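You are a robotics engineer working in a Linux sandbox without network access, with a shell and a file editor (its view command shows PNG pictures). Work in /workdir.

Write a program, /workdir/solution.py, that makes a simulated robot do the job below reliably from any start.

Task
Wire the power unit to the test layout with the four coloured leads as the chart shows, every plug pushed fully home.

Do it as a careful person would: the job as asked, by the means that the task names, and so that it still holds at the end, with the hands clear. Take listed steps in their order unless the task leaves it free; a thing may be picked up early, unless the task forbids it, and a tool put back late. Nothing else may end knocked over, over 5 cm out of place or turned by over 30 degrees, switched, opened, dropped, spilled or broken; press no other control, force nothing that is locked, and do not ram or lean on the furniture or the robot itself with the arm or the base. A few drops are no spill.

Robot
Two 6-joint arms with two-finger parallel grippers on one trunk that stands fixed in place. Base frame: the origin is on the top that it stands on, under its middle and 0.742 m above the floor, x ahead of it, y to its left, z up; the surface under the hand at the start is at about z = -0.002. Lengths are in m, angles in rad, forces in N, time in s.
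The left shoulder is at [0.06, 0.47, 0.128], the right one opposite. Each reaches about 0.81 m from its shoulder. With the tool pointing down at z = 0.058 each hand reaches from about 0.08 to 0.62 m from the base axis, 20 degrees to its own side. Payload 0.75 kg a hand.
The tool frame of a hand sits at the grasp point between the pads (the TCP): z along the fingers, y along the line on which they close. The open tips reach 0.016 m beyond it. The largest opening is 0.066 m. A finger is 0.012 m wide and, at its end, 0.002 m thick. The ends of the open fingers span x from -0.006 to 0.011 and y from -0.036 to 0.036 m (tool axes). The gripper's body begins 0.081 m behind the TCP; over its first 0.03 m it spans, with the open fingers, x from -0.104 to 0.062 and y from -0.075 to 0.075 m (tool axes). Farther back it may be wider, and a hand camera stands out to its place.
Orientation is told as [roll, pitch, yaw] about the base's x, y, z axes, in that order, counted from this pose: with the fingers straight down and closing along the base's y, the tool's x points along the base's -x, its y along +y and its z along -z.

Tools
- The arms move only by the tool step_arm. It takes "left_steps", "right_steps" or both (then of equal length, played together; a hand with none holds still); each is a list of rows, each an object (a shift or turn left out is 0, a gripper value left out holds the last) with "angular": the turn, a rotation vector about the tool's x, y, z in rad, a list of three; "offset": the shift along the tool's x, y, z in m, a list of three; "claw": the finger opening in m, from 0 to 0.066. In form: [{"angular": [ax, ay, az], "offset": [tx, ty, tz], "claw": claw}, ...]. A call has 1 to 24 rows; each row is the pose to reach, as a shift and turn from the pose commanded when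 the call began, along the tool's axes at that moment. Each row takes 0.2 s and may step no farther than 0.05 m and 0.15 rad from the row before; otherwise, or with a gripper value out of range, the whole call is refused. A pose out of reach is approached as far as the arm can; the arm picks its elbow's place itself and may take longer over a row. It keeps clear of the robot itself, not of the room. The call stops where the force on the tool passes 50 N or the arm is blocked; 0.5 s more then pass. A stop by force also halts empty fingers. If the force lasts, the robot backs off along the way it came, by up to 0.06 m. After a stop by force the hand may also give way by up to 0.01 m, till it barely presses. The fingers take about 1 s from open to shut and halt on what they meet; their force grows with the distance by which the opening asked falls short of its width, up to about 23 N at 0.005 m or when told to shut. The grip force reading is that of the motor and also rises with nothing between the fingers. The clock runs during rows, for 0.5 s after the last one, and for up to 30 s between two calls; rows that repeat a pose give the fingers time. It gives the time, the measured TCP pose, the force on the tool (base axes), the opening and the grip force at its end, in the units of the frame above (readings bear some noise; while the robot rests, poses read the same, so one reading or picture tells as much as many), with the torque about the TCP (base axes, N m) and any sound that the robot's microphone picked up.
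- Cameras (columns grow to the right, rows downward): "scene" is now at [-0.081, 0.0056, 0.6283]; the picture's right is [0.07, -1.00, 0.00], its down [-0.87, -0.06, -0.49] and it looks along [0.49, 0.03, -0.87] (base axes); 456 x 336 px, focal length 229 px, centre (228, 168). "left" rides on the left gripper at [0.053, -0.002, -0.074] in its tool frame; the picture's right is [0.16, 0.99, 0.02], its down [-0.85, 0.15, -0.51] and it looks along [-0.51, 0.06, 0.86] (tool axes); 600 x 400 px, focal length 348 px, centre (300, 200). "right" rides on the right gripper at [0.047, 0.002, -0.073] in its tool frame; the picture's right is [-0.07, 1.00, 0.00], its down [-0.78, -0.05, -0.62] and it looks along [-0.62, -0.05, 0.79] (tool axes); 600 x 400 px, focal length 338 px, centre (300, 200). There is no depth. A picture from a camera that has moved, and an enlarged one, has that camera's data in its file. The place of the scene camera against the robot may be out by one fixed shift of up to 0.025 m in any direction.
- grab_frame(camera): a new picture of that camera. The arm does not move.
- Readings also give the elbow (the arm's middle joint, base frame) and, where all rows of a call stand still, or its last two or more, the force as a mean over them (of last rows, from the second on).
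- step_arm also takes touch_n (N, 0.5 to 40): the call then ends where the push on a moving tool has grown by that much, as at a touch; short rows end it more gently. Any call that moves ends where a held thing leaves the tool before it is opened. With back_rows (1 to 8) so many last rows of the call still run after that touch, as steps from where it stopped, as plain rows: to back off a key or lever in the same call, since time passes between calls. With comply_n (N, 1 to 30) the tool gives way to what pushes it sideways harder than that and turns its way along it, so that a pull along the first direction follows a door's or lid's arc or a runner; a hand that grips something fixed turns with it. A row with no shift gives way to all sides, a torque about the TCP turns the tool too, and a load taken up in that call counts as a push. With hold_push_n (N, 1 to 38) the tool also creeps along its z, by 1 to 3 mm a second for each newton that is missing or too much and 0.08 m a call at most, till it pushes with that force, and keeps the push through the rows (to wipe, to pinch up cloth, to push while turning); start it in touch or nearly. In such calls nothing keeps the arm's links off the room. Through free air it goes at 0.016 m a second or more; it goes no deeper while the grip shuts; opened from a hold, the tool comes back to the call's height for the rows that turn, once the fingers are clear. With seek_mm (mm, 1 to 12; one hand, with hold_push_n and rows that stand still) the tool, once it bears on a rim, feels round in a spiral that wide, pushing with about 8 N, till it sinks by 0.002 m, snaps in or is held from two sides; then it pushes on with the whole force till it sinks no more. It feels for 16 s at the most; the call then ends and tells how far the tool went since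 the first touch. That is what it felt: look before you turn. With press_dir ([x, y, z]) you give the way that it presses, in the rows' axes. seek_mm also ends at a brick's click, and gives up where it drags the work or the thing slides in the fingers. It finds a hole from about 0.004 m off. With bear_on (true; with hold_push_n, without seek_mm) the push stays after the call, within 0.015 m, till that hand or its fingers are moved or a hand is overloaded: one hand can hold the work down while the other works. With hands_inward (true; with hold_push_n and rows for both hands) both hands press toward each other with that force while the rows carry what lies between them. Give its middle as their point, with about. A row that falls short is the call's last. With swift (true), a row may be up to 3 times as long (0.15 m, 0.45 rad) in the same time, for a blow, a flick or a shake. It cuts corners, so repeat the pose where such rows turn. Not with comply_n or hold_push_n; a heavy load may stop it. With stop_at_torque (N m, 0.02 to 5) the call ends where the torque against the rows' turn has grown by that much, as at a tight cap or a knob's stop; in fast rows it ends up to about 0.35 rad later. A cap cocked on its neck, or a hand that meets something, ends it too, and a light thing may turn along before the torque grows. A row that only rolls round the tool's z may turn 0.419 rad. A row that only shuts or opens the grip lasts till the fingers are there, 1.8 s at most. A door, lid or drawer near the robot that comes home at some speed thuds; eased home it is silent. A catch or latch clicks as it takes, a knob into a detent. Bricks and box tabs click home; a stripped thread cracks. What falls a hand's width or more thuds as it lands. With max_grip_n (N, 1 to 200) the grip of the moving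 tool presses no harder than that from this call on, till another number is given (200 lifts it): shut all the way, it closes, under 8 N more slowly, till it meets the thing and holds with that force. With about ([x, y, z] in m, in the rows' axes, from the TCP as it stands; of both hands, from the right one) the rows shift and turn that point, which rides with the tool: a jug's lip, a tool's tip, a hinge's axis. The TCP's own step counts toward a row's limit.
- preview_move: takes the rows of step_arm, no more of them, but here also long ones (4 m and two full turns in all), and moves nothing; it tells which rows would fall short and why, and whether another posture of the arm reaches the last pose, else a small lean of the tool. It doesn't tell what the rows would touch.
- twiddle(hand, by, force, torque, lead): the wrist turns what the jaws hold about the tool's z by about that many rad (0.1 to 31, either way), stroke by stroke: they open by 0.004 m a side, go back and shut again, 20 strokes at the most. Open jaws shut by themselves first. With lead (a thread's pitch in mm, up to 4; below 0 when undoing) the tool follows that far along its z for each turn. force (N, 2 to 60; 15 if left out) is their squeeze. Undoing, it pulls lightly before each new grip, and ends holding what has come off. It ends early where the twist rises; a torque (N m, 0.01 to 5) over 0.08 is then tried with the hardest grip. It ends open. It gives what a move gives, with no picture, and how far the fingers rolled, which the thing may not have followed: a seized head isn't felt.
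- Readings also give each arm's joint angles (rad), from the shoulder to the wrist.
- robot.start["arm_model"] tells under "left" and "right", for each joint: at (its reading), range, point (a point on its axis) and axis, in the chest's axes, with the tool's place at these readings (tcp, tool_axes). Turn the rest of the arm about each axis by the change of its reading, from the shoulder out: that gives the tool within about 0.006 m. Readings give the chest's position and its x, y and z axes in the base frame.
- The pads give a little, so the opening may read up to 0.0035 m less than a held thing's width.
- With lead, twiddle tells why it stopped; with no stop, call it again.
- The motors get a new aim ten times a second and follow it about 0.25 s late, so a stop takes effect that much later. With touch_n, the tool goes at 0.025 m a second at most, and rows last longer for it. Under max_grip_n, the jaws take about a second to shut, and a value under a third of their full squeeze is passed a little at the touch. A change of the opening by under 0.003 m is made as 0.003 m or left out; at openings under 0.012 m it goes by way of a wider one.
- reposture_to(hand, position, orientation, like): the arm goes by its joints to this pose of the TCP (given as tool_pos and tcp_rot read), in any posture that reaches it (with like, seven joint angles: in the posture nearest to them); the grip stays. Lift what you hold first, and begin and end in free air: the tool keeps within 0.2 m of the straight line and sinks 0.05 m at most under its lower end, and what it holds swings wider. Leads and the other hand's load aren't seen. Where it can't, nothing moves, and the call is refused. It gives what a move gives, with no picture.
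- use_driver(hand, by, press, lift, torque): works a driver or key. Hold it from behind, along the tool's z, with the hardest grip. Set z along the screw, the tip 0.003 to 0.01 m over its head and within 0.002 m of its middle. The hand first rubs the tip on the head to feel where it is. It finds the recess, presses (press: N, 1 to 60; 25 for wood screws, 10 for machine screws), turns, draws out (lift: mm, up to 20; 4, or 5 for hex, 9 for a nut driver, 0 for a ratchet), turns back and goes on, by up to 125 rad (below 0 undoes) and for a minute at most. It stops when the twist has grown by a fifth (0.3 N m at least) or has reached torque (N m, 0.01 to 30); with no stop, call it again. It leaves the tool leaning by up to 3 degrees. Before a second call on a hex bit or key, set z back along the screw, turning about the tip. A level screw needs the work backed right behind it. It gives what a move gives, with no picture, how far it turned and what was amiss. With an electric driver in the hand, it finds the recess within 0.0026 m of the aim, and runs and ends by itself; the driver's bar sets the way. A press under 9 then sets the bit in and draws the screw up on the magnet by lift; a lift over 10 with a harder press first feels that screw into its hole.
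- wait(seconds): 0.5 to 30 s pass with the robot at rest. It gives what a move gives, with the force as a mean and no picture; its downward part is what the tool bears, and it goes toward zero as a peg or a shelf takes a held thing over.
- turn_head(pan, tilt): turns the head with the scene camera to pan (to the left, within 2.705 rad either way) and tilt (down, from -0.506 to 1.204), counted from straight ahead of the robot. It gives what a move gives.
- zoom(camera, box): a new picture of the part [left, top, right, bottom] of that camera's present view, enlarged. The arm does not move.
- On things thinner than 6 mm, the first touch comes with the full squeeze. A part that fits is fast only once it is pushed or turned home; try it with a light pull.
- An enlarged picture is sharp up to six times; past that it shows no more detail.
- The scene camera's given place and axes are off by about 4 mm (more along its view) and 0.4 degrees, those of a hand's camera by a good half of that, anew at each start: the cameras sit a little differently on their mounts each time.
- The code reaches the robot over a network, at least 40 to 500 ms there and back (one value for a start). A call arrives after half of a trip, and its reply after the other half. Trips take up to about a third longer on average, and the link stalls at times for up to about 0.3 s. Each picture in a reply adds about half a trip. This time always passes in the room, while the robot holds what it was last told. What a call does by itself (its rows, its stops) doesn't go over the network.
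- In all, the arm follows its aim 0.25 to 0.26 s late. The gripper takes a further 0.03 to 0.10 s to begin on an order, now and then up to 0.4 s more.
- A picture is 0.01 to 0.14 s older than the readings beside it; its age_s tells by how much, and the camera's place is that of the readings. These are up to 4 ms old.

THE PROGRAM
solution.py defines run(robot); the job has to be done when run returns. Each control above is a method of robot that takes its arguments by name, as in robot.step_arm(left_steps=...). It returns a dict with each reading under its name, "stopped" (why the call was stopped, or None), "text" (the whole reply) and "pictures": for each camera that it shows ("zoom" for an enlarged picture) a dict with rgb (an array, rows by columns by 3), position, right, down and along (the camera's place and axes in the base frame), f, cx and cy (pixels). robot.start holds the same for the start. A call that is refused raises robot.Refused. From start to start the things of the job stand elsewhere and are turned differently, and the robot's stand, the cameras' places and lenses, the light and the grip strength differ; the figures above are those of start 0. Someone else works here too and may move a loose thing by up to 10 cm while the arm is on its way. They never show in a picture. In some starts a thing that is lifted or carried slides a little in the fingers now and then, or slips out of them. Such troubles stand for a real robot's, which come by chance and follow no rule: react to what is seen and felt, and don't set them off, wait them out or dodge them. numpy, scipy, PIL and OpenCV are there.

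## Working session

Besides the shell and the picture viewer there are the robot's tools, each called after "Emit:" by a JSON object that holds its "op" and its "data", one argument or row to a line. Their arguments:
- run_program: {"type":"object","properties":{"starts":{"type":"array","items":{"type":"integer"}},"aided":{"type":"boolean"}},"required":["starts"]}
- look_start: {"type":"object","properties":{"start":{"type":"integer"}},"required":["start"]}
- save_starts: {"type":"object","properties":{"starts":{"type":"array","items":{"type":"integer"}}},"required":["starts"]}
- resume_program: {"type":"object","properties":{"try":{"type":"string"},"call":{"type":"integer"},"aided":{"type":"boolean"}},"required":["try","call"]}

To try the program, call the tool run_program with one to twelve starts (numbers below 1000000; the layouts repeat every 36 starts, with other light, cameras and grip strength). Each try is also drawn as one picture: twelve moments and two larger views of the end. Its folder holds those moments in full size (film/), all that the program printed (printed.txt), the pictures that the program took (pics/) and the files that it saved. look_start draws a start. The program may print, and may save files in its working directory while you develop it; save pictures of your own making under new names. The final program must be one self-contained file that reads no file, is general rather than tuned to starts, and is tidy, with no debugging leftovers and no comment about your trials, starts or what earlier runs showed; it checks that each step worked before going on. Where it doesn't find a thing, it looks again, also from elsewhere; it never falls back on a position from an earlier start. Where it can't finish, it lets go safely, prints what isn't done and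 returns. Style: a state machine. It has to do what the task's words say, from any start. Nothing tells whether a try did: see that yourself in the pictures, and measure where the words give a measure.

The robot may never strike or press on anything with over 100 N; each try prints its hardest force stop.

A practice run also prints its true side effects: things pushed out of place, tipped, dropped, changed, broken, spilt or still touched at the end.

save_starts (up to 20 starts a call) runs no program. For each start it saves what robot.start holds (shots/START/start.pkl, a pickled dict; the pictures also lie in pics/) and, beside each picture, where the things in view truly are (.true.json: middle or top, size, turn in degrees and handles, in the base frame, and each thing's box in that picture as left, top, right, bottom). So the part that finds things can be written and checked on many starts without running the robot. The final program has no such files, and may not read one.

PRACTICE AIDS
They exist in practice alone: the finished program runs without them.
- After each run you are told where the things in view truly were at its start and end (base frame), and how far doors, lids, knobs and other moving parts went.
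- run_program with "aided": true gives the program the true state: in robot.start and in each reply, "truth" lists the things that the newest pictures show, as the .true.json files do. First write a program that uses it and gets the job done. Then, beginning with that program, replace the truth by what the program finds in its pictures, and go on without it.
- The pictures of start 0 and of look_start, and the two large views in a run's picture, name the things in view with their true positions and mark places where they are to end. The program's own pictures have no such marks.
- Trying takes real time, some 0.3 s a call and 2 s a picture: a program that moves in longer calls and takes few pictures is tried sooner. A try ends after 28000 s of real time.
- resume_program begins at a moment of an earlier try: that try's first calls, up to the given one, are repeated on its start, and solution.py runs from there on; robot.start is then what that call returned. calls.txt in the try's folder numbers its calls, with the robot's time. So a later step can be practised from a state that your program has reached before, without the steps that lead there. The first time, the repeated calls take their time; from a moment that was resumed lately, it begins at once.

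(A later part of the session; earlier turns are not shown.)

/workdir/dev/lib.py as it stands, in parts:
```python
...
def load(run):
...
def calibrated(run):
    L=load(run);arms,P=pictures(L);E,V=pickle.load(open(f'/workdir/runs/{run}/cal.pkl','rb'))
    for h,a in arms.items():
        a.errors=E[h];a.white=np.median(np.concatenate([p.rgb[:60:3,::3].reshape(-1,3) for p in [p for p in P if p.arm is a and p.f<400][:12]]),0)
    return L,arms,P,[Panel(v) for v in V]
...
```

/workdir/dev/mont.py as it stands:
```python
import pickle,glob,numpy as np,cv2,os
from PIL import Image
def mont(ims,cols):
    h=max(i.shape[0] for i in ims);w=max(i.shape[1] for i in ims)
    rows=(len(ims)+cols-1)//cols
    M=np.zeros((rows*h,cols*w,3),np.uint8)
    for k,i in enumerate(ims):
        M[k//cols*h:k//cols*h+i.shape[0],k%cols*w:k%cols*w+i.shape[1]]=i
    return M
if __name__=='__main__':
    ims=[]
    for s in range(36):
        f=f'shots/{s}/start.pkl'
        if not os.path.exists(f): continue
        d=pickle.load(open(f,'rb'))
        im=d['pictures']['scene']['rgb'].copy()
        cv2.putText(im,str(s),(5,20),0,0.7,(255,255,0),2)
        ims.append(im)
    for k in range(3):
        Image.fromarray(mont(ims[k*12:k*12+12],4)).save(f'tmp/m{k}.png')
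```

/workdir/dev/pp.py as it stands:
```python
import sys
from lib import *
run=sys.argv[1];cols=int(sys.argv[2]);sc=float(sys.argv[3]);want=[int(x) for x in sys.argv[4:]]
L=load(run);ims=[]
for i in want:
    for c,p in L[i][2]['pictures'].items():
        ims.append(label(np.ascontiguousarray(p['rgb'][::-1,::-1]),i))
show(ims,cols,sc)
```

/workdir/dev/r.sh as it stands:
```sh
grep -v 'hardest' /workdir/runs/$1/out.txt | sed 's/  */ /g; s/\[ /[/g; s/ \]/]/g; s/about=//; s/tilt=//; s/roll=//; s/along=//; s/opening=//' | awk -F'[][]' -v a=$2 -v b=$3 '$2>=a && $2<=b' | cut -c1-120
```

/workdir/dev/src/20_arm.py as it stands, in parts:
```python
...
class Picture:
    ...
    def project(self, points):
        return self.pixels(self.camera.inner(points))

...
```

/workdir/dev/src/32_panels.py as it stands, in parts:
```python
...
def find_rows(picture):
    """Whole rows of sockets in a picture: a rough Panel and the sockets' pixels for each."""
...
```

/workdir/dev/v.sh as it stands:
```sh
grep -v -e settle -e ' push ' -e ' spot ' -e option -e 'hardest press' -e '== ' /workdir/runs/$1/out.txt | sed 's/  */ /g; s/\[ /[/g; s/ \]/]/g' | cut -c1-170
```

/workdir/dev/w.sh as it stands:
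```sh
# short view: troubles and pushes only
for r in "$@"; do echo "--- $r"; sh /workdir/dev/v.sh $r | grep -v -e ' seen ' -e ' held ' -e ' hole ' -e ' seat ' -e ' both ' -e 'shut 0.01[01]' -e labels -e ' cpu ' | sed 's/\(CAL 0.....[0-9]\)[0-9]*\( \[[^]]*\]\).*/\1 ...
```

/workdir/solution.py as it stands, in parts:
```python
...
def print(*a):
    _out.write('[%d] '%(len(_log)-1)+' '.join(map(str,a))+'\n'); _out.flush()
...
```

View /workdir/tmp/m.png

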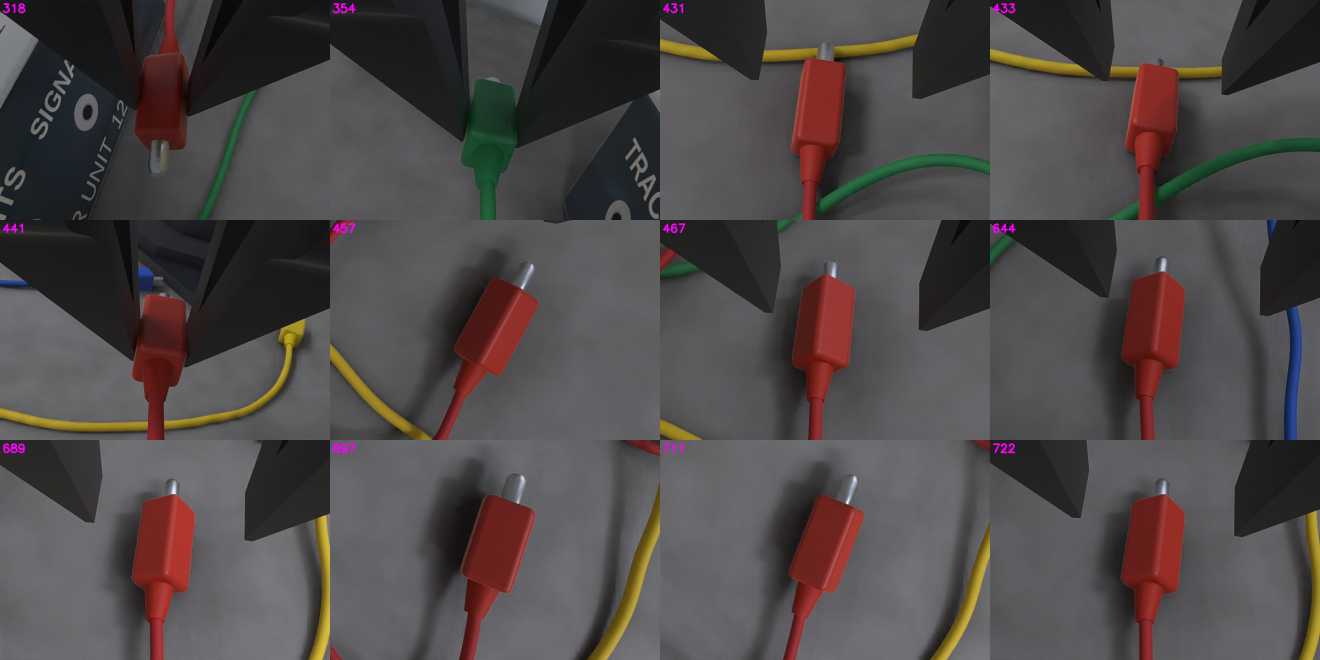

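```bash
cd /workdir/dev && sh w.sh 017_start17 | cut -c1-150; sh r.sh 017_start17 648 706 | grep -v -e spot
```

```text
--- 017_start17
[56] CAL 0.00044 [35, 23]
[56] survey: the views of the sockets do not agree yet
[108] CAL 0.00046 [70, 41]
[130] serve blue left [0.38, 0.27, 0.5]
[313] lay at [0.155 0.005 -0.0055] -1
[349] approach: the two views of the green plug disagree
[384] shut 0.012 [-6.16 1.27 11.04]
[386] lay at [0.245 0.26 -0.0055] 1.0223079722343826
[475] !! left hand out of reach, approached as far as the arm can: row 3 (row 3: the arm would meet the robot's body; short by 0.0
[476] !! left hand out of reach, approached as far as the arm can: row 1 (row 1: the arm would meet the robot's body; short by 0.0
[477] !! left hand out of reach, approached as far as the arm can: row 1 (row 1: the arm would meet the robot's body; short by 0.0
[480] lay at [0.215 0.23 -0.0052] 1.1219159985536349
[485] !! stopped in row 3 (left hand): the force on the tool changed by as much as was asked; the commanded pose now lies on the r
[628] shut 0.0155 [0.12 0.3 3.31]
[630] lay at [0.185 0.035 -0.0039] -0.6313905263087369
[664] shut 0.0153 [0.47 -0.19 1.63]
[683] PUSHED 0 False [-2.4 1.2 0.7] 0.9
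[703] PUSHED 1 False [-1.6 1.5 -2.1] -0.1
[728] drag [0.3211 0.11 0.0076] [0.272 0.0478 0.0344]
[735] shut 0.0015 [-0.76 2.53 7.2]
[788] PUSHED 0 False [-2. 3. -0.7] -0.7
[802] PUSHED 1 False [-1.7 5.3 0.] -1.5
[830] approach: the blue plug is no longer where it was
[848] approach: the blue plug is no longer where it was
[864] drag [0.3223 0.1028 0.0076] [0.272 0.0504 0.0346]
[871] shut 0.0015 [-1.94 1.64 7.84]
[893] drag [0.1913 0.213 0.0075] [0.1349 0.109 0.0349]
[901] shut 0.0015 [-3.06 1.65 11.57]
[908] Not done: the yellow lead is not plugged into the power unit.
[908] Not done: the blue lead is not plugged into the test layout.
ok: [-1.3 [-0.3 [-0.4 [0.6 [1. [0.6
[653] == choose left ('blue', 'test layout')
[653] option yellow None
[653] option blue Grasp(0, 0.38, 0, -0.002, 0.027)
[653] == approach left ('blue', 'test layout')
[656] seen blue [191.5 25.1 -2.7] ypr [-65.2 0.3 -20.4] w 13.22 m 1.00
[658] seen blue [192. 24.9 -1.8] ypr [-65.1 0.5 -19.8] w 13.21 m 1.00
[658] both blue [191.2 26.2 -0.6] ypr [-65.2 0.5 -21.1] w 13.05 m 1.00 bench -0.0104
[658] == pick_up left ('blue', 'test layout')
[659] settle [1.6 -2.9 3.1] [-0. 2. 1.] 0.6
[660] settle [-1.5 0.6 -0.1] [-0. 2. -0.] 0.4
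[661] settle [0.6 0.9 -0.6] [-1. 2. 1.] 0.6
[662] settle [-0.7 2.5 -2.6] [0. -0. 1.] 0.5
[663] settle [-0.8 0.8 -0.7] [0. -1. 1.] 0.2
[664] shut 0.0153 [0.47 -0.19 1.63]
[666] held blue [3.3 0.3 -3.] ypr [-0.6 21.1 -1.] w 12.99 m 0.97
[666] == line_up left ('blue', 'test layout')
[669] settle [0.9 -0.4 -1.2] [1. -0. 1.] 0.4
[670] held blue [2.7 0.1 -1.6] ypr [-1.1 21.4 -1.2] w 12.99 m 0.94
[670] hole 0.33 [0. 2.5 -4.9]
[670] == enter left ('blue', 'test layout')
[671] settle [1.5 -2.1 1.6] [-0. 0. 1.] 0.2
[672] settle [-0.7 2.4 -0.4] [-0. -0. 1.] 1.6
[673] settle [1.8 -1.1 0.5] [-2. 2. -0.] 0.6
[674] settle [0.1 0.2 -0.4] [-1. 2. 0.] 0.2
[675] settle [-0.1 0.5 -1.] [-1. 2. -0.] 0.4
[675] == push_home left ('blue', 'test layout')
[676] push (4, 0.001) [6.7 1.8 1.1] [-4. 2. 1.] 
[677] push (6, 0.001) [6.7 2.1 0.9] [-8. 3. 2.] 
[678] push (8, 0.001) [6.7 2.2 1.] [-10. 3. 3.] 
[679] push (10, 0.001) [6.7 2.3 1.] [-14. 4. 2.] 
[680] push (12, 0.001) [6.7 2.4 1.] [-15. 3. 2.] 
[681] push (12, 0.004) [6.8 2.4 1.] [-17. 6. 4.] 
[683] held blue [2.6 0.1 -1.6] ypr [-1.2 21.3 -0.9] w 12.99 m 0.91
[683] PUSHED 0 False [-2.4 1.2 0.7] 0.9
[684] settle [-2.3 -0.2 -0.5] [1. -1. -0.] 0.4
[685] settle [-0.7 0.1 0.2] [2. -2. -1.] 0.3
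[686] settle [1.5 -0.5 -0.5] [1. -2. -1.] 0.4
[686] == line_up left ('blue', 'test layout')
[688] settle [-0. -0.9 -1.1] [0. 0. -0.] 0.2
[689] held blue [2.6 0.1 -1.3] ypr [-1.3 21.6 -0.9] w 12.99 m 0.91
[689] hole 0.35 [0. 3.1 -4.4]
[689] == enter left ('blue', 'test layout')
[690] settle [-0.1 2.1 0.2] [0. -1. -0.] 1.2
[691] settle [0.5 -0.9 0.1] [-0. -1. 0.] 0.8
[692] settle [-0.6 -0.9 -0.3] [1. -1. 0.] 1.0
[693] settle [2.3 -0. 1.2] [-2. 2. 0.] 0.6
[694] settle [-0.4 -0.3 0.1] [-1. 3. 0.] 0.5
[695] settle [0.8 0.8 0.1] [-2. 2. -0.] 0.1
[695] == push_home left ('blue', 'test layout')
[696] push (4, 0.001) [7.6 3.7 -0.5] [-3. 2. 0.] 
[697] push (6, 0.001) [7.7 2.8 -2.] [-9. 4. 2.] 
[698] push (8, 0.001) [7.6 3. -2.] [-12. 4. 1.] 
[699] push (10, 0.001) [7.7 3.1 -2.1] [-13. 4. 3.] 
[700] push (12, 0.001) [7.7 3.3 -2.] [-15. 5. 1.] 
[701] push (12, 0.004) [7.7 3.2 -2.1] [-18. 7. 4.] 
[703] held blue [2.4 0.1 -1.2] ypr [-1.3 22.1 -0.6] w 12.99 m 0.92
[703] PUSHED 1 False [-1.6 1.5 -2.1] -0.1
[703] == release left ('blue', 'test layout')
[705] settle [-1.2 -1.1 0.3] [1. -1. -1.] 0.6
[706] settle [1.5 -1.4 1.3] [0. -0. -1.] 0.6
```

```bash
cd /workdir/dev && sh r.sh 017_start17 706 850 | grep -v -e spot -e settle; python3 - <<'E'
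from lib import *
L=load('017_start17')
print([(i,n) for i,(n,k,o) in enumerate(L) if 650<i<832 and o['pictures']])
E
```

```text
[707] seat blue [-9.6 -1.4 -0.] 0.08
[707] == begin_round left ('blue', 'test layout')
[707] == check_socket left ('blue', 'test layout')
[710] seat blue [-12.3 1. -0.] 0.15
[712] seat blue [-2.9 0.4 -0.] 0.04
[714] seat blue [-4.7 0.6 -0.] 0.17
[714] == begin_round left ('blue', 'test layout')
[714] == scan_bench left ('blue', 'test layout')
[728] == choose left ('blue', 'test layout')
[728] option yellow None
[728] option blue None
[728] == drag_clear left ('blue', 'test layout')
[728] drag [0.3211 0.11 0.0076] [0.272 0.0478 0.0344]
[735] shut 0.0015 [-0.76 2.53 7.2]
[737] == let_go left ('blue', 'test layout')
[741] == begin_round left ('blue', 'test layout')
[741] == scan_bench left ('blue', 'test layout')
[758] == choose left ('blue', 'test layout')
[758] option yellow None
[758] option blue Grasp(0, 0.38, 0, -0.002, 0.027)
[758] == approach left ('blue', 'test layout')
[761] seen blue [309. 23.5 -2.4] ypr [-35.1 1.6 -11.4] w 13.11 m 1.00
[763] seen blue [309.7 23.2 -1.7] ypr [-35. 2.4 -11.8] w 13.14 m 1.00
[763] both blue [308. 24.2 -0.1] ypr [-35.1 3.3 -11.5] w 12.95 m 1.00 bench -0.0095
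[763] == pick_up left ('blue', 'test layout')
[769] shut 0.0118 [-0.78 1.62 1.78]
[771] held blue [4.5 0.1 -3.] ypr [-0.6 23.8 0.2] w 12.96 m 0.92
[771] == line_up left ('blue', 'test layout')
[775] held blue [3.9 0.2 -1.9] ypr [-0.2 24.8 0.7] w 12.96 m 0.91
[775] hole 0.35 [0. 2. -5.6]
[775] == enter left ('blue', 'test layout')
[780] == push_home left ('blue', 'test layout')
[781] push (4, 0.001) [7.5 2.7 0.5] [-2. -1. 1.] 
[782] push (6, 0.001) [7.4 3.1 -0.2] [-7. 1. 1.] 
[783] push (8, 0.001) [7.4 3.2 -0.2] [-10. 2. 2.] 
[784] push (10, 0.001) [7.4 3.3 -0.3] [-11. 3. 2.] 
[785] push (12, 0.001) [7.5 3.5 -0.2] [-16. 2. 3.] 
[786] push (12, 0.004) [7.5 3.5 -0.2] [-16. 5. 3.] 
[788] held blue [3.8 0.2 -1.6] ypr [0.1 24.9 1.3] w 12.96 m 0.92
[788] PUSHED 0 False [-2. 3. -0.7] -0.7
[791] == line_up left ('blue', 'test layout')
[794] held blue [4.1 0.2 -2.3] ypr [0. 23.9 1.1] w 12.96 m 0.88
[794] hole 0.35 [0. 2.1 -3.6]
[794] == enter left ('blue', 'test layout')
[799] == push_home left ('blue', 'test layout')
[800] push (4, 0.001) [7.4 4.6 -0.3] [-0. -1. -1.] 
[802] held blue [3.9 0.2 -1.9] ypr [0.2 24.5 1.2] w 12.96 m 0.83
[802] PUSHED 1 False [-1.7 5.3 0.] -1.5
[802] == release left ('blue', 'test layout')
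[806] seat blue [-10.8 -2. -0.] 0.1
[806] == begin_round left ('blue', 'test layout')
[806] == check_socket left ('blue', 'test layout')
[809] seat blue [-7.4 -1.4 -0.] 0.09
[811] seat blue [-7. -0.4 -0.] 0.07
[813] seat blue [-2.8 -2. 0.] 0.18
[813] == begin_round left ('blue', 'test layout')
[813] == scan_bench left ('blue', 'test layout')
[827] == choose left ('blue', 'test layout')
[827] option yellow None
[827] option blue Grasp(0, 0.5, 0, -0.002, 0.027)
[827] == approach left ('blue', 'test layout')
[830] seen blue [356.2 87.7 -0.9] ypr [-26.5 2. -15.9] w 13.37 m 0.54
[830] approach: the blue plug is no longer where it was
[830] == let_go left ('blue', 'test layout')
[831] == begin_round left ('blue', 'test layout')
[831] == scan_bench left ('blue', 'test layout')
[845] == choose left ('blue', 'test layout')
[845] option yellow None
[845] option blue Grasp(0, 0.5, 0, -0.002, 0.027)
[845] == approach left ('blue', 'test layout')
[848] seen blue [356.2 87.5 -1.1] ypr [-26.3 1.7 -16.2] w 13.34 m 0.51
[848] approach: the blue plug is no longer where it was
[848] == let_go left ('blue', 'test layout')
[849] == begin_round left ('blue', 'test layout')
[849] == scan_bench left ('blue', 'test layout')
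[(652, 'grab_frame'), (653, 'zoom'), (656, 'zoom'), (658, 'zoom'), (666, 'zoom'), (670, 'zoom'), (683, 'zoom'), (689, 'zoom'), (703, 'zoom'), (707, 'zoom'), (710, 'zoom'), (712, 'zoom'), (714, 'zoom'), (716, 'grab_frame'), (717, 'zoom'), (718, 'zoom'), (719, 'zoom'), (721, 'grab_frame'), (722, 'zoom'), (724, 'grab_frame'), (726, 'grab_frame'), (728, 'grab_frame'), (744, 'grab_frame'), (745, 'zoom'), (746, 'zoom'), (748, 'grab_frame'), (749, 'zoom'), (750, 'zoom'), (752, 'grab_frame'), (755, 'grab_frame'), (757, 'grab_frame'), (758, 'zoom'), (761, 'zoom'), (763, 'zoom'), (771, 'zoom'), (775, 'zoom'), (788, 'zoom'), (794, 'zoom'), (802, 'zoom'), (806, 'zoom'), (809, 'zoom'), (811, 'zoom'), (813, 'zoom'), (815, 'grab_frame'), (816, 'zoom'), (817, 'zoom'), (818, 'zoom'), (820, 'grab_frame'), (821, 'zoom'), (823, 'grab_frame'), (825, 'grab_frame'), (827, 'grab_frame'), (830, 'zoom')]
```

```bash
cd /workdir/dev && python3 pp.py 017_start17 3 0.7 666 670 683 703 707 775 788 802 830 2>&1 | tail -3
```

```text
(no output)
```

View /workdir/tmp/m.png

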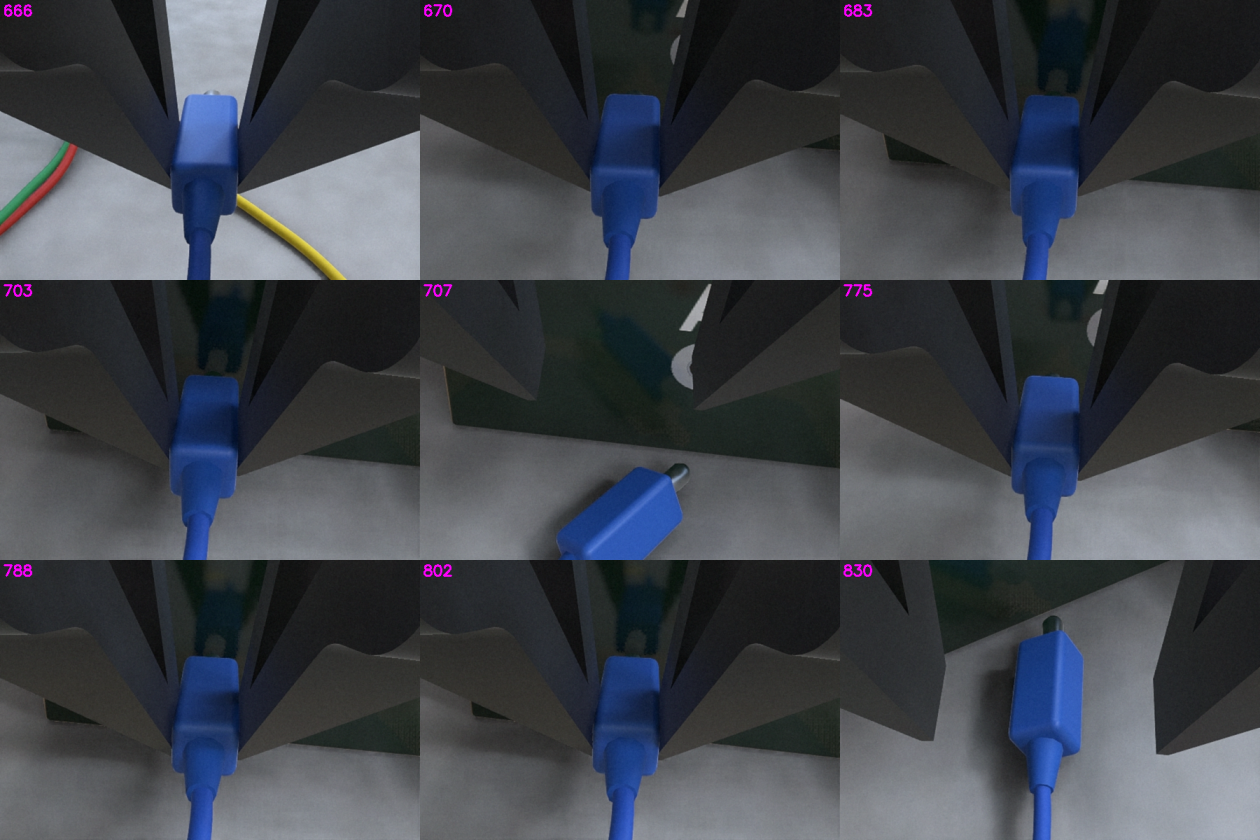

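```bash
cd /workdir/dev && cat > t14.py <<'E'
from lib import *
import sys
run=sys.argv[1]
L,arms,P,panels=calibrated(run)
last=int(sys.argv[2])
S=np.vstack([p.sockets for p in panels])
for h,a in arms.items(): print(h,a.errors.round(4))
print(S.round(4))
for p in P:
    if 0<p.i<=last:
        px=np.array([c for c,_ in p.rings]).reshape(-1,2)
        D=cdist(p.project(S),px) if len(px) else np.zeros((8,0))
        pr=p.project(S); inv=[k for k in range(8) if 0<pr[k,0]<600 and 0<pr[k,1]<400]
        print(p.i,p.arm.name,len(px),len(find_rows(p)),'in view',inv,[(int(D[:,k].argmin()),round(float(D[:,k].min()),1)) for k in range(len(px))])
E
python3 t14.py 017_start17 108; python3 - <<'E'
from lib import *
L=load('017_start17')
print([(i,L[i][2].get('left_grip_width')) for i in range(662,684)])
print([(i,L[i][2].get('left_grip_width')) for i in range(626,638)])
E
```

```text
left [ 0.     -0.0042  0.0008  0.0342  0.0412 -0.0222 -0.0019 -0.0012  0.001  -0.0005 -0.0025  0.0003]
right [-0.      0.0047  0.0067  0.0811  0.0181 -0.0077 -0.0016  0.0009  0.0069 -0.0004  0.0012 -0.0002]
[[ 0.3471  0.4171  0.0256]
 [ 0.3528  0.3636  0.0256]
 [ 0.3585  0.3101  0.0256]
 [ 0.3642  0.2566  0.0256]
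 [ 0.3753  0.0946  0.02  ]
 [ 0.3849  0.0275  0.02  ]
 [ 0.3946 -0.0395  0.02  ]
 [ 0.4043 -0.1066  0.02  ]]
5 left 4 1 in view [0, 1, 2, 3] [(0, 0.2), (1, 0.1), (2, 0.1), (3, 0.1)]
8 right 4 1 in view [4, 5, 6, 7] [(4, 0.4), (6, 0.4), (5, 0.3), (7, 0.4)]
10 right 2 0 in view [5, 6, 7] [(7, 0.4), (6, 0.3)]
12 right 7 1 in view [0, 1, 2, 3, 4, 5, 6, 7] [(4, 0.4), (2, 14.3), (1, 12.5), (0, 11.4), (7, 0.3), (5, 0.3), (6, 0.4)]
14 right 4 1 in view [0, 1, 2, 3, 4, 5, 6, 7] [(7, 0.2), (6, 0.3), (5, 0.2), (4, 0.2)]
16 right 0 0 in view [0, 1, 2, 3, 4, 5, 6, 7] []
18 right 0 0 in view [0, 1, 2, 3, 4, 5, 6, 7] []
20 right 0 0 in view [0, 1, 2, 3, 4, 5, 6, 7] []
22 right 1 0 in view [0, 1, 2, 3, 4, 5] [(4, 0.1)]
24 right 3 0 in view [4, 5, 6, 7] [(5, 0.3), (6, 0.1), (7, 0.2)]
26 right 1 0 in view [4, 5, 6, 7] [(4, 0.3)]
28 right 2 0 in view [6, 7] [(6, 0.1), (7, 0.1)]
30 right 3 0 in view [0, 1, 2, 3] [(2, 21.7), (3, 23.2), (0, 19.5)]
34 left 5 1 in view [0, 1, 2, 3, 4, 5] [(3, 0.1), (2, 0.0), (1, 0.1), (0, 0.1), (4, 21.6)]
36 left 4 1 in view [0, 1, 2, 3] [(1, 0.2), (2, 0.3), (0, 0.5), (3, 0.2)]
38 left 4 1 in view [0, 1, 2, 3] [(0, 0.3), (1, 0.3), (2, 0.3), (3, 0.6)]
40 left 3 0 in view [0, 1, 2, 3] [(0, 0.6), (1, 0.6), (2, 0.6)]
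42 left 3 0 in view [0, 1, 2, 3, 4] [(2, 0.1), (3, 0.1), (4, 36.5)]
44 left 5 0 in view [0, 1, 2, 3, 4, 5] [(1, 0.0), (2, 0.2), (3, 0.3), (4, 17.7), (1, 26.5)]
46 left 7 1 in view [0, 1, 2, 3, 4, 5, 6, 7] [(2, 0.5), (1, 0.2), (0, 0.1), (3, 0.6), (5, 8.9), (6, 8.2), (4, 10.6)]
48 left 1 0 in view [0, 1, 2, 3, 4, 5, 6, 7] [(0, 0.4)]
50 left 4 1 in view [0, 1, 2, 3, 4, 5, 6, 7] [(1, 0.6), (0, 0.9), (3, 0.3), (2, 0.4)]
52 left 2 0 in view [1, 2, 3, 4, 5, 6, 7] [(2, 0.5), (3, 0.4)]
54 left 0 0 in view [5, 6, 7] []
56 left 1 0 in view [4, 5, 6, 7] [(4, 21.9)]
60 right 3 0 in view [0, 1, 2, 3, 4, 5, 6, 7] [(4, 0.2), (7, 0.2), (6, 0.1)]
62 right 1 0 in view [0, 1, 2, 3, 4, 5, 6, 7] [(4, 0.2)]
64 right 1 0 in view [0, 1, 2, 3, 4, 5, 6, 7] [(4, 0.1)]
66 right 3 0 in view [4, 5, 6, 7] [(7, 0.1), (6, 0.2), (5, 0.1)]
68 right 2 0 in view [3, 4, 5, 6] [(5, 0.2), (6, 0.2)]
70 right 3 0 in view [4, 5, 6, 7] [(5, 0.2), (6, 0.0), (7, 0.1)]
72 right 1 0 in view [4, 5, 6, 7] [(6, 0.3)]
74 right 2 0 in view [5, 6, 7] [(6, 0.3), (7, 0.3)]
76 right 1 0 in view [0, 1, 2, 3, 4, 5] [(5, 0.6)]
78 right 3 0 in view [0, 1, 2, 3, 4, 5, 6] [(4, 0.3), (5, 0.2), (6, 0.4)]
80 right 3 0 in view [0, 1, 2, 3] [(2, 21.5), (3, 23.0), (0, 19.4)]
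84 left 4 0 in view [0, 1, 2, 3, 4] [(2, 0.3), (1, 0.2), (3, 0.2), (1, 29.3)]
86 left 4 1 in view [0, 1, 2, 3] [(2, 0.5), (1, 0.6), (0, 0.4), (3, 0.6)]
88 left 5 1 in view [0, 1, 2, 3, 4] [(4, 17.7), (3, 0.5), (2, 0.4), (1, 0.6), (0, 0.6)]
90 left 3 0 in view [0, 1, 2] [(0, 0.2), (1, 0.0), (2, 0.1)]
92 left 3 0 in view [0, 1, 2, 3] [(0, 0.4), (1, 0.3), (2, 0.4)]
95 left 4 1 in view [0, 1, 2, 3, 4, 5, 6, 7] [(0, 0.6), (3, 0.2), (2, 0.3), (1, 0.2)]
97 left 4 1 in view [0, 1, 2, 3, 4, 5, 6, 7] [(0, 0.1), (3, 0.1), (2, 0.1), (1, 0.3)]
99 left 4 1 in view [0, 1, 2, 3, 4, 5, 6, 7] [(1, 0.6), (0, 0.5), (3, 0.7), (2, 0.6)]
101 left 5 1 in view [0, 1, 2, 3, 4, 5, 6, 7] [(3, 0.4), (2, 0.6), (1, 1.0), (0, 1.3), (4, 9.7)]
103 left 2 0 in view [2, 3, 4, 5, 6, 7] [(3, 0.5), (2, 0.4)]
106 left 2 0 in view [5, 6, 7] [(4, 24.5), (6, 16.3)]
108 left 3 0 in view [5, 6, 7] [(7, 14.0), (6, 16.3), (5, 19.9)]
[(662, 0.027), (663, 0.027), (664, 0.0153), (665, 0.0119), (666, None), (667, 0.0119), (668, 0.0119), (669, 0.0119), (670, None), (671, 0.0118), (672, 0.0118), (673, 0.0118), (674, 0.0118), (675, 0.0118), (676, 0.0118), (677, 0.0118), (678, 0.0118), (679, 0.0118), (680, 0.0118), (681, 0.0118), (682, 0.0118), (683, None)]
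[(626, 0.0211), (627, 0.0211), (628, 0.0155), (629, 0.0154), (630, None), (631, 0.0154), (632, 0.0154), (633, 0.0119), (634, 0.0118), (635, 0.0238), (636, 0.0238), (637, 0.0659)]
```

```bash
cd /workdir/dev && python3 pp.py 017_start17 3 0.75 16 18 20 22 26 48 54 56 106 2>&1 | tail -3
```

```text
(no output)
```

View /workdir/tmp/m.png

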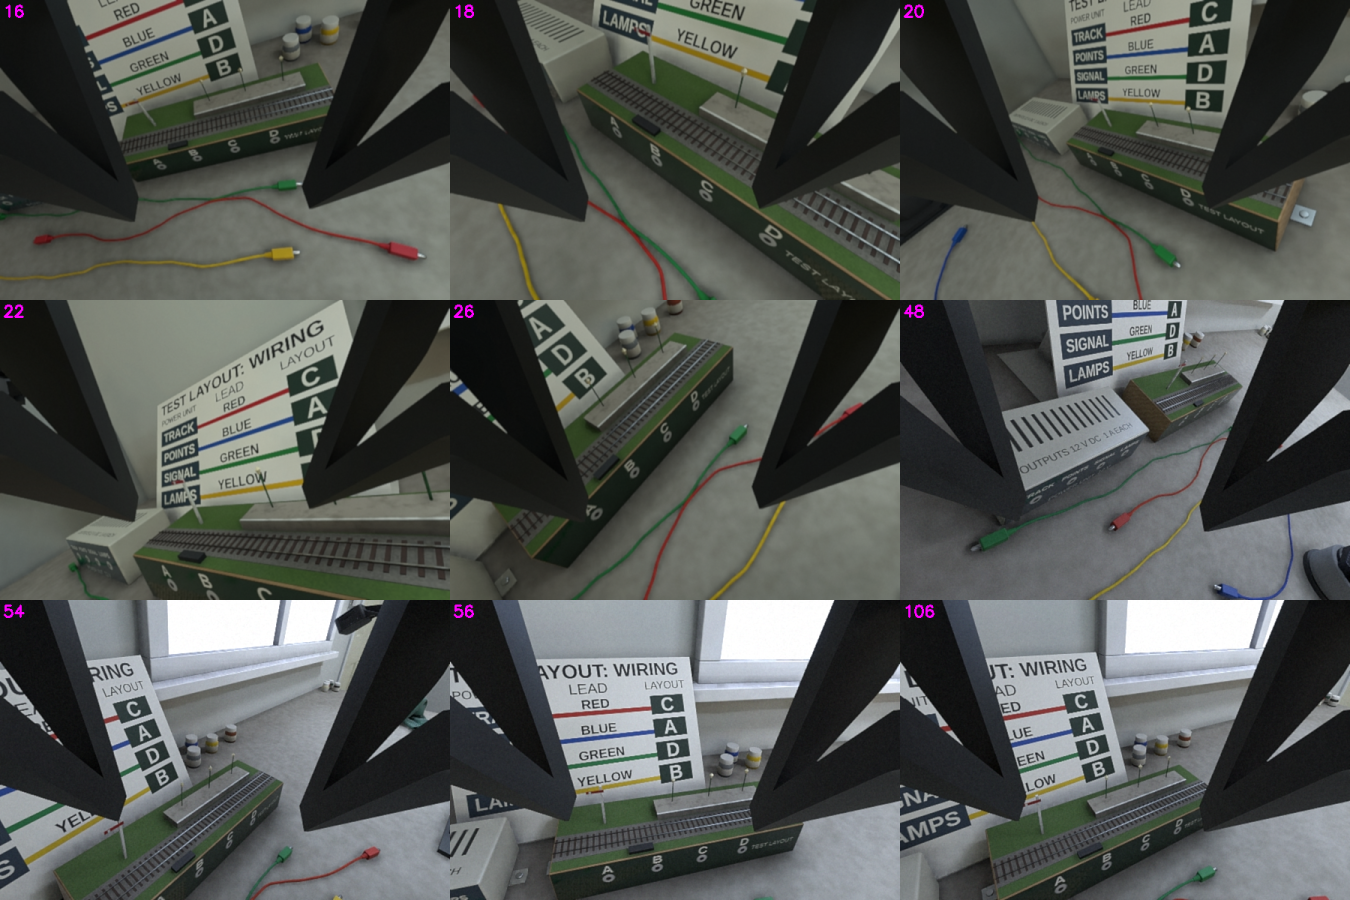

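```bash
cd /workdir && for r in runs/01[3-7]_start*; do echo $r $(grep ' hole ' $r/out.txt | sed 's/  */ /g; s/\[ /[/g; s/ \]/]/g' | awk '{printf "%s%s,%s ", $3,"("$5,$6}' | tr -d ']'); grep CAL $r/out.txt | cut -c1-50; done; grep -h -A6 'PUSHED . False' runs/01[3-7]*/out.txt | grep -e PUSHED -e seat | head -30; sh dev/w.sh 017_start31 | cut -c1-140 | head -24
```

```text
runs/013_start0 0.65(-1.1,0.2 0.81(-0.2,-0.3 0.92(-0.2,-0.7 0.76(-0.2,-0.2 0.93(0.3,-0.5 0.58(0.2,-0.3 0.93(0.1,-0.1 0.92(0.2,-0.5 0.55(-0.5,0.2 0.44(-2.,0.3 0.94(-1.3,0.1 0.86(-0.1,0.7 0.74(-0.8,1. 0.95(-0.8,1.3
[87] CAL 0.0005091733894240968 [46, 80] [ 0.3587  
runs/013_start9 0.34(-1.7,-1.3
[56] CAL 0.00035484782160651664 [43, 33] [ 0.4074 
runs/014_start0
runs/015_start14 0.93(0.1,-0.8 0.89(0.,-0.8 0.64(-0.7,0.8 0.65(-0.3,-0.1 0.74(0.1,0.3 0.83(0.2,0.4 0.94(0.1,0. 0.73(-0.2,-1. 0.62(0.,-0.2 0.4(1.,-0.3 0.91(0.2,-1.
[71] CAL 0.0004470851796519494 [51, 46] [ 0.3794  
runs/015_start28 0.89(0.4,-0.3 0.92(0.2,-0.7 0.84(0.4,-0.1 0.81(-0.4,-1.5 0.57(-0.3,0.3 0.87(-0.4,0.3 0.75(-0.2,-0.5 0.48(0.1,-0.8
[56] CAL 0.0003171772089463523 [46, 43] [ 0.4277  
runs/015_start31 0.84(-0.6,0.2 0.91(-0.5,-0.2 0.45(-0.6,2.5
[54] CAL 0.00032328820056173483 [42, 37] [ 0.3615 
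runs/015_start9 0.61(-0.1,0.1 0.88(0.2,0.2 0.6(0.3,1.9 0.95(0.8,0.5 0.45(0.8,-3.6 0.66(-0.1,-0.6 0.68(0.,-0.6 0.95(-0.2,-0.7 0.54(0.1,-0.7
[55] CAL 0.00032212709350809874 [42, 34] [ 0.4084 
runs/016_start14
runs/017_start14 0.94(-0.3,-0.6 0.94(-0.3,-0.3 0.93(-0.3,-0.5 0.93(0.,-0.7 0.93(-0.2,-0.2 0.92(0.,-0.7 0.93(0.1,-0.3
[63] CAL 0.00036868688218710745 [44, 34] [ 0.3792 
runs/017_start17 0.95(-0.1,-0.4 0.96(0.2,0.2 0.96(-0.1,0.2 0.95(0.1,0.1 0.95(0.1,-0.3 0.94(0.,-0.5 0.33(2.5,-4.9 0.35(3.1,-4.4 0.35(2.,-5.6 0.35(2.1,-3.6
[56] CAL 0.00044624446207961117 [35, 23] [ 0.3389 
[108] CAL 0.000463633451388651 [70, 41] [ 0.3557  
runs/017_start22 0.96(-0.4,-0.5 0.95(-0.5,-0.6 0.95(0.1,-0.5 0.95(0.,-0.8 0.95(0.3,0. 0.95(0.5,0.
[58] CAL 0.00042132329456335594 [42, 38] [ 0.397  
runs/017_start26 0.92(0.,-0.2 0.93(0.4,0.2 0.95(-0.1,-0.3 0.95(0.1,-0.3 0.94(0.2,-0.1
[56] CAL 0.00031038647458717246 [53, 40] [0.3864 0
runs/017_start31 0.92(-0.4,-0.4 0.92(-0.4,-0.2 0.92(-0.3,-0.5 0.92(-0.5,-0.4 0.92(-0.1,-0.4 0.91(0.3,-0.5 0.91(0.,-0.6
[58] CAL 0.00042435518456790345 [48, 37] [ 0.3612 
runs/017_start35 0.97(0.1,-0.4 0.96(-0.1,-0.2 0.96(-0.2,-0.7 0.97(-0.1,-0.4 0.97(0.1,-0.5 0.97(-0.3,0. 0.97(-0.3,-0.6 0.97(0.1,-0.5
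[58] CAL 0.0002416498930353799 [40, 46] [ 0.3573  
[233]    PUSHED 0 False [-9.1 -3.9  0.3] 0.2
[298]    PUSHED 0 False [-9.6  3.2  2.6] 0.2
[209]    PUSHED 0 False [-8.8 -6.2 -4.9] -1.4
[683]    PUSHED 0 False [-2.4  1.2  0.7] 0.9
[703]    PUSHED 1 False [-1.6  1.5 -2.1] -0.1
[707]    seat blue [-9.6 -1.4 -0. ] 0.08
[788]    PUSHED 0 False [-2.   3.  -0.7] -0.7
[802]    PUSHED 1 False [-1.7  5.3  0. ] -1.5
[806]    seat blue [-10.8  -2.   -0. ] 0.1
[390]    PUSHED 0 False [-4.  -1.1 -0.5] -0.0
--- 017_start31
[58] CAL 0.00042 [48, 37]
[65] serve red left [0.38, 0.27]
[73] serve blue left [0.38, 0.27, 0.5]
[247] approach: the two views of the blue plug disagree
[277] lay at [0.14 -0.01 0.0035] -1.5176807864290374
[390] PUSHED 0 False [-4. -1.1 -0.5] -0.0
[397] lay at [0.29 0.275 0.0032] 0.0
[473] !! left hand out of reach, approached as far as the arm can: row 3 (row 3: the arm would meet the robot's body; short by 0.0
[473] approach: the left arm fell short of its goal
[482] scan_bench: the left arm fell short of its goal
[484] scan_bench: the left arm fell short of its goal
[494] scan_bench: the left arm fell short of its goal
[496] scan_bench: the left arm fell short of its goal
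[507] scan_bench: the left arm fell short of its goal
[509] scan_bench: the left arm fell short of its goal
[519] scan_bench: the left arm fell short of its goal
[521] scan_bench: the left arm fell short of its goal
[528] scan_bench: the left arm fell short of its goal
[530] scan_bench: the left arm fell short of its goal
[539] scan_bench: the left arm fell short of its goal
[541] scan_bench: the left arm fell short of its goal
[543] parking: the left arm fell short of its goal
[543] Not done: the blue lead is not plugged into the power unit.grep: runs/014_start0/out.txt: No such file or directory
grep: runs/014_start0/out.txt: No such file or directory
```

```bash
cd /workdir && sh dev/r.sh 017_start26 70 330 | grep -e spot -e option -e '== approach' -e 'lay at' -e '== scan' | cut -c1-110; sh dev/r.sh 017_start31 236 248; sh dev/r.sh 017_start31 366 412 | grep -v settle
```

```text
[71] == scan_bench right None
[74] spot blue [0.16 -0.129 0.001] blue [160.7 -130. 2.9] ypr [-100.6 -0. 1.6] w 12.83 m 1.00
[75] spot green [0.39 -0.089 0.001] green [388.3 -90.7 3.] ypr [-84.4 0.2 -1.9] w 12.89 m 1.00
[76] spot yellow [0.349 -0.104 0.001] yellow [348.9 -105.5 3.2] ypr [-46. 0.2 -2.2] w 12.96 m 1.00
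[79] spot red [0.261 -0.225 0.001] red [260.4 -228. 3.] ypr [-98.5 -0.4 -0.6] w 12.92 m 0.93
[85] option red Grasp(0, 0.38, 0, -0.002, 0.027)
[85] option blue Grasp(0, 0.38, -0.11, -0.002, 0.027)
[85] option green None
[85] option yellow Grasp(0, 0.38, 0, -0.002, 0.027)
[85] == approach right ('yellow', 'test layout')
[121] == scan_bench right ('yellow', 'test layout')
[125] spot red [0.261 -0.229 0.001] red [260.4 -228.7 2.5] ypr [-98.4 0. -0.3] w 13.02 m 0.99
[126] spot blue [0.16 -0.13 0.001] blue [160.8 -130.5 2.2] ypr [-100.6 0.5 1.3] w 12.91 m 1.00
[127] spot green [0.39 -0.09 0.001] green [389.1 -90.8 2.3] ypr [-84.6 -0.2 -1.4] w 12.94 m 1.00
[135] option red Grasp(0, 0.38, 0, -0.002, 0.027)
[135] option blue Grasp(0, 0.38, -0.11, -0.002, 0.027)
[135] option green None
[135] == approach right ('red', 'test layout')
[170] == scan_bench right ('red', 'test layout')
[174] spot blue [0.161 -0.129 0.001] blue [160.8 -130.2 2.1] ypr [-100.2 -0.3 0.5] w 12.95 m 1.00
[175] spot green [0.39 -0.089 0.001] green [389. -90.6 2.1] ypr [-84.8 -0.7 -1.9] w 12.98 m 1.00
[183] option blue Grasp(0, 0.38, -0.11, -0.002, 0.027)
[183] option green None
[183] == approach right ('blue', 'test layout')
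[196] lay at [0.17 0.005 0.0024] -1.2457399161616722
[202] == scan_bench right ('blue', 'test layout')
[206] spot green [0.39 -0.09 0.001] green [389. -90.7 2.2] ypr [-84.8 -0.6 -1.5] w 12.96 m 1.00
[214] option green None
[214] == scan_bench right ('green', 'test layout')
[218] spot blue [0.166 0.005 0.001] blue [166.7 5. 2.1] ypr [-62.1 0.8 1.2] w 12.91 m 1.00
[221] spot red [0.358 0.359 0.001] red [357.3 359.6 2.3] ypr [77.6 -0.1 1.8] w 13.00 m 1.00
[222] spot blue [0.234 0.464 0.001] blue [236.1 460.5 2.] ypr [128.2 0.5 -0.9] w 12.91 m 0.67
[223] spot yellow [0.213 0.456 0.001] yellow [213.2 456.4 2.5] ypr [84.1 0.2 0.1] w 13.10 m 1.00
[226] spot blue [0.237 0.458 0.001] blue [236.5 459.8 1.8] ypr [129.1 -0.1 0.3] w 12.78 m 1.00
[227] spot green [0.334 0.504 0.001] green [332.9 504.9 1.9] ypr [112.6 0.4 0.9] w 12.83 m 0.97
[231] option red Grasp(0, 0.38, -0.25, -0.002, 0.021)
[231] option blue Grasp(0, 0.38, 0, -0.002, 0.027)
[231] option green Grasp(0, 0.27, -0.25, -0.002, 0.027)
[231] option yellow Grasp(0, 0.5, 0, -0.002, 0.021)
[231] option blue Grasp(0, 0.38, 0, -0.002, 0.027)
[231] == approach left ('red', 'power unit')
[266] == scan_bench left ('red', 'power unit')
[271] spot blue [0.165 0.005 0.001] blue [166.1 4.8 2.1] ypr [-61.1 0.1 0.9] w 12.87 m 1.00
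[274] spot blue [0.237 0.462 0.001] blue [236.5 461.2 2.2] ypr [130.3 1. -0.2] w 12.95 m 0.98
[275] spot yellow [0.213 0.457 0.001] yellow [213.4 456.3 2.7] ypr [84.2 0.2 0.] w 13.13 m 1.00
[278] spot green [0.334 0.504 0.001] green [332.8 505.1 2.1] ypr [112.7 0. 1.7] w 12.87 m 1.00
[282] option blue Grasp(0, 0.38, 0, -0.002, 0.027)
[282] option green Grasp(0, 0.27, -0.25, -0.002, 0.027)
[282] option yellow Grasp(0, 0.5, 0, -0.002, 0.021)
[282] option blue Grasp(0, 0.38, 0, -0.002, 0.027)
[282] == approach left ('green', 'power unit')
[318] == scan_bench left ('green', 'power unit')
[322] spot blue [0.166 0.005 0.001] blue [166.5 4.7 2.3] ypr [-61.2 0.4 1.7] w 12.89 m 1.00
[325] spot blue [0.236 0.462 0.001] blue [236.2 461.3 2.4] ypr [130.8 0.6 -0.1] w 12.92 m 1.00
[326] spot yellow [0.213 0.456 0.001] yellow [213.2 456.4 2.8] ypr [84.2 0.2 -0.5] w 13.09 m 1.00
[240] == choose right ('yellow', 'test layout')
[240] option blue Grasp(0, 0.38, 0.11, -0.002, 0.027)
[240] == approach right ('blue', 'test layout')
[245] seen blue [142.8 -214.6 3.1] ypr [-115.4 0.2 1.5] w 13.09 m 1.00
[247] seen blue [142.2 -214.5 3.1] ypr [-115.3 -1. 1.2] w 13.09 m 1.00
[247] both blue [142.7 -214.8 2.9] ypr [-115.6 -2.5 0.8] w 13.02 m 0.48 bench -0.0034
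[247] approach: the two views of the blue plug disagree
[247] == let_go right ('blue', 'test layout')
[367] shut 0.0118 [-1.5 -1.31 7.39]
[369] held green [2.4 0.2 -0.8] ypr [0.4 19.4 1.] w 13.08 m 0.83
[369] == line_up left ('green', 'power unit')
[374] held green [1.8 -0.2 0.5] ypr [0.4 21.3 0.4] w 13.08 m 0.78
[374] hole 0.91 [-0. 0.3 -0.5]
[374] == enter left ('green', 'power unit')
[378] == push_home left ('green', 'power unit')
[379] push (4, 0.001) [0.2 -0.3 -1.1] [-6. 0. 1.] 
[380] push (6, 0.001) [0.2 -0.3 -1.1] [-10. 2. 5.] 
[381] push (8, 0.001) [0.3 -0.2 -1.] [-13. 2. 4.] 
[382] push (10, 0.001) [0.3 -0.2 -1.1] [-16. 3. 5.] 
[383] push (12, 0.001) [2.9 -0.2 -0.8] [-10. -0. -5.] 
[384] push (12, 0.004) [4.6 -0.5 -1.2] [-21. 1. 5.] 
[385] push (12, 0.007) [5.4 -0.3 -2.4] [-28. 5. 9.] 
[386] push (12, 0.01) [6.2 -0.2 -3.1] [-32. 6. 6.] 
[387] push (12, 0.013) [9.2 -0.3 -3.7] [-33. 6. 3.] 
[388] push (12, 0.016) [13.2 -0.2 -4.3] [-33. 6. 2.] 
[390] held green [-5.3 -0.4 4.4] ypr [-0.8 12.8 0.1] w 13.08 m 0.84
[390] PUSHED 0 False [-4. -1.1 -0.5] -0.0
[393] == line_up left ('green', 'power unit')
[396] held green [-5.1 -0.3 4.5] ypr [-1. 15.6 0.2] w 13.08 m 0.80
[396] == withdraw left ('green', 'power unit')
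[397] == lay_down left ('green', 'power unit')
[397] lay at [0.29 0.275 0.0032] 0.0
[400] == let_go left ('green', 'power unit')
[403] == begin_round left ('green', 'power unit')
[403] == scan_bench left ('green', 'power unit')
[407] spot blue [0.137 -0.007 0.002] blue [137.8 -7.3 3.3] ypr [-67.5 -2.7 6.9] w 13.14 m 0.93
[408] spot blue [0.135 0.36 0.002] blue [135.5 359. 3.4] ypr [82.5 0.4 -0.] w 13.22 m 0.98
[409] spot yellow [0.16 0.406 0.002] yellow [161.1 405.7 3.4] ypr [90. 1.1 0.1] w 13.21 m 0.98
[412] spot green [0.29 0.279 0.002] green [289.7 278.8 3.2] ypr [0.5 0.2 -0.1] w 13.08 m 1.00
```

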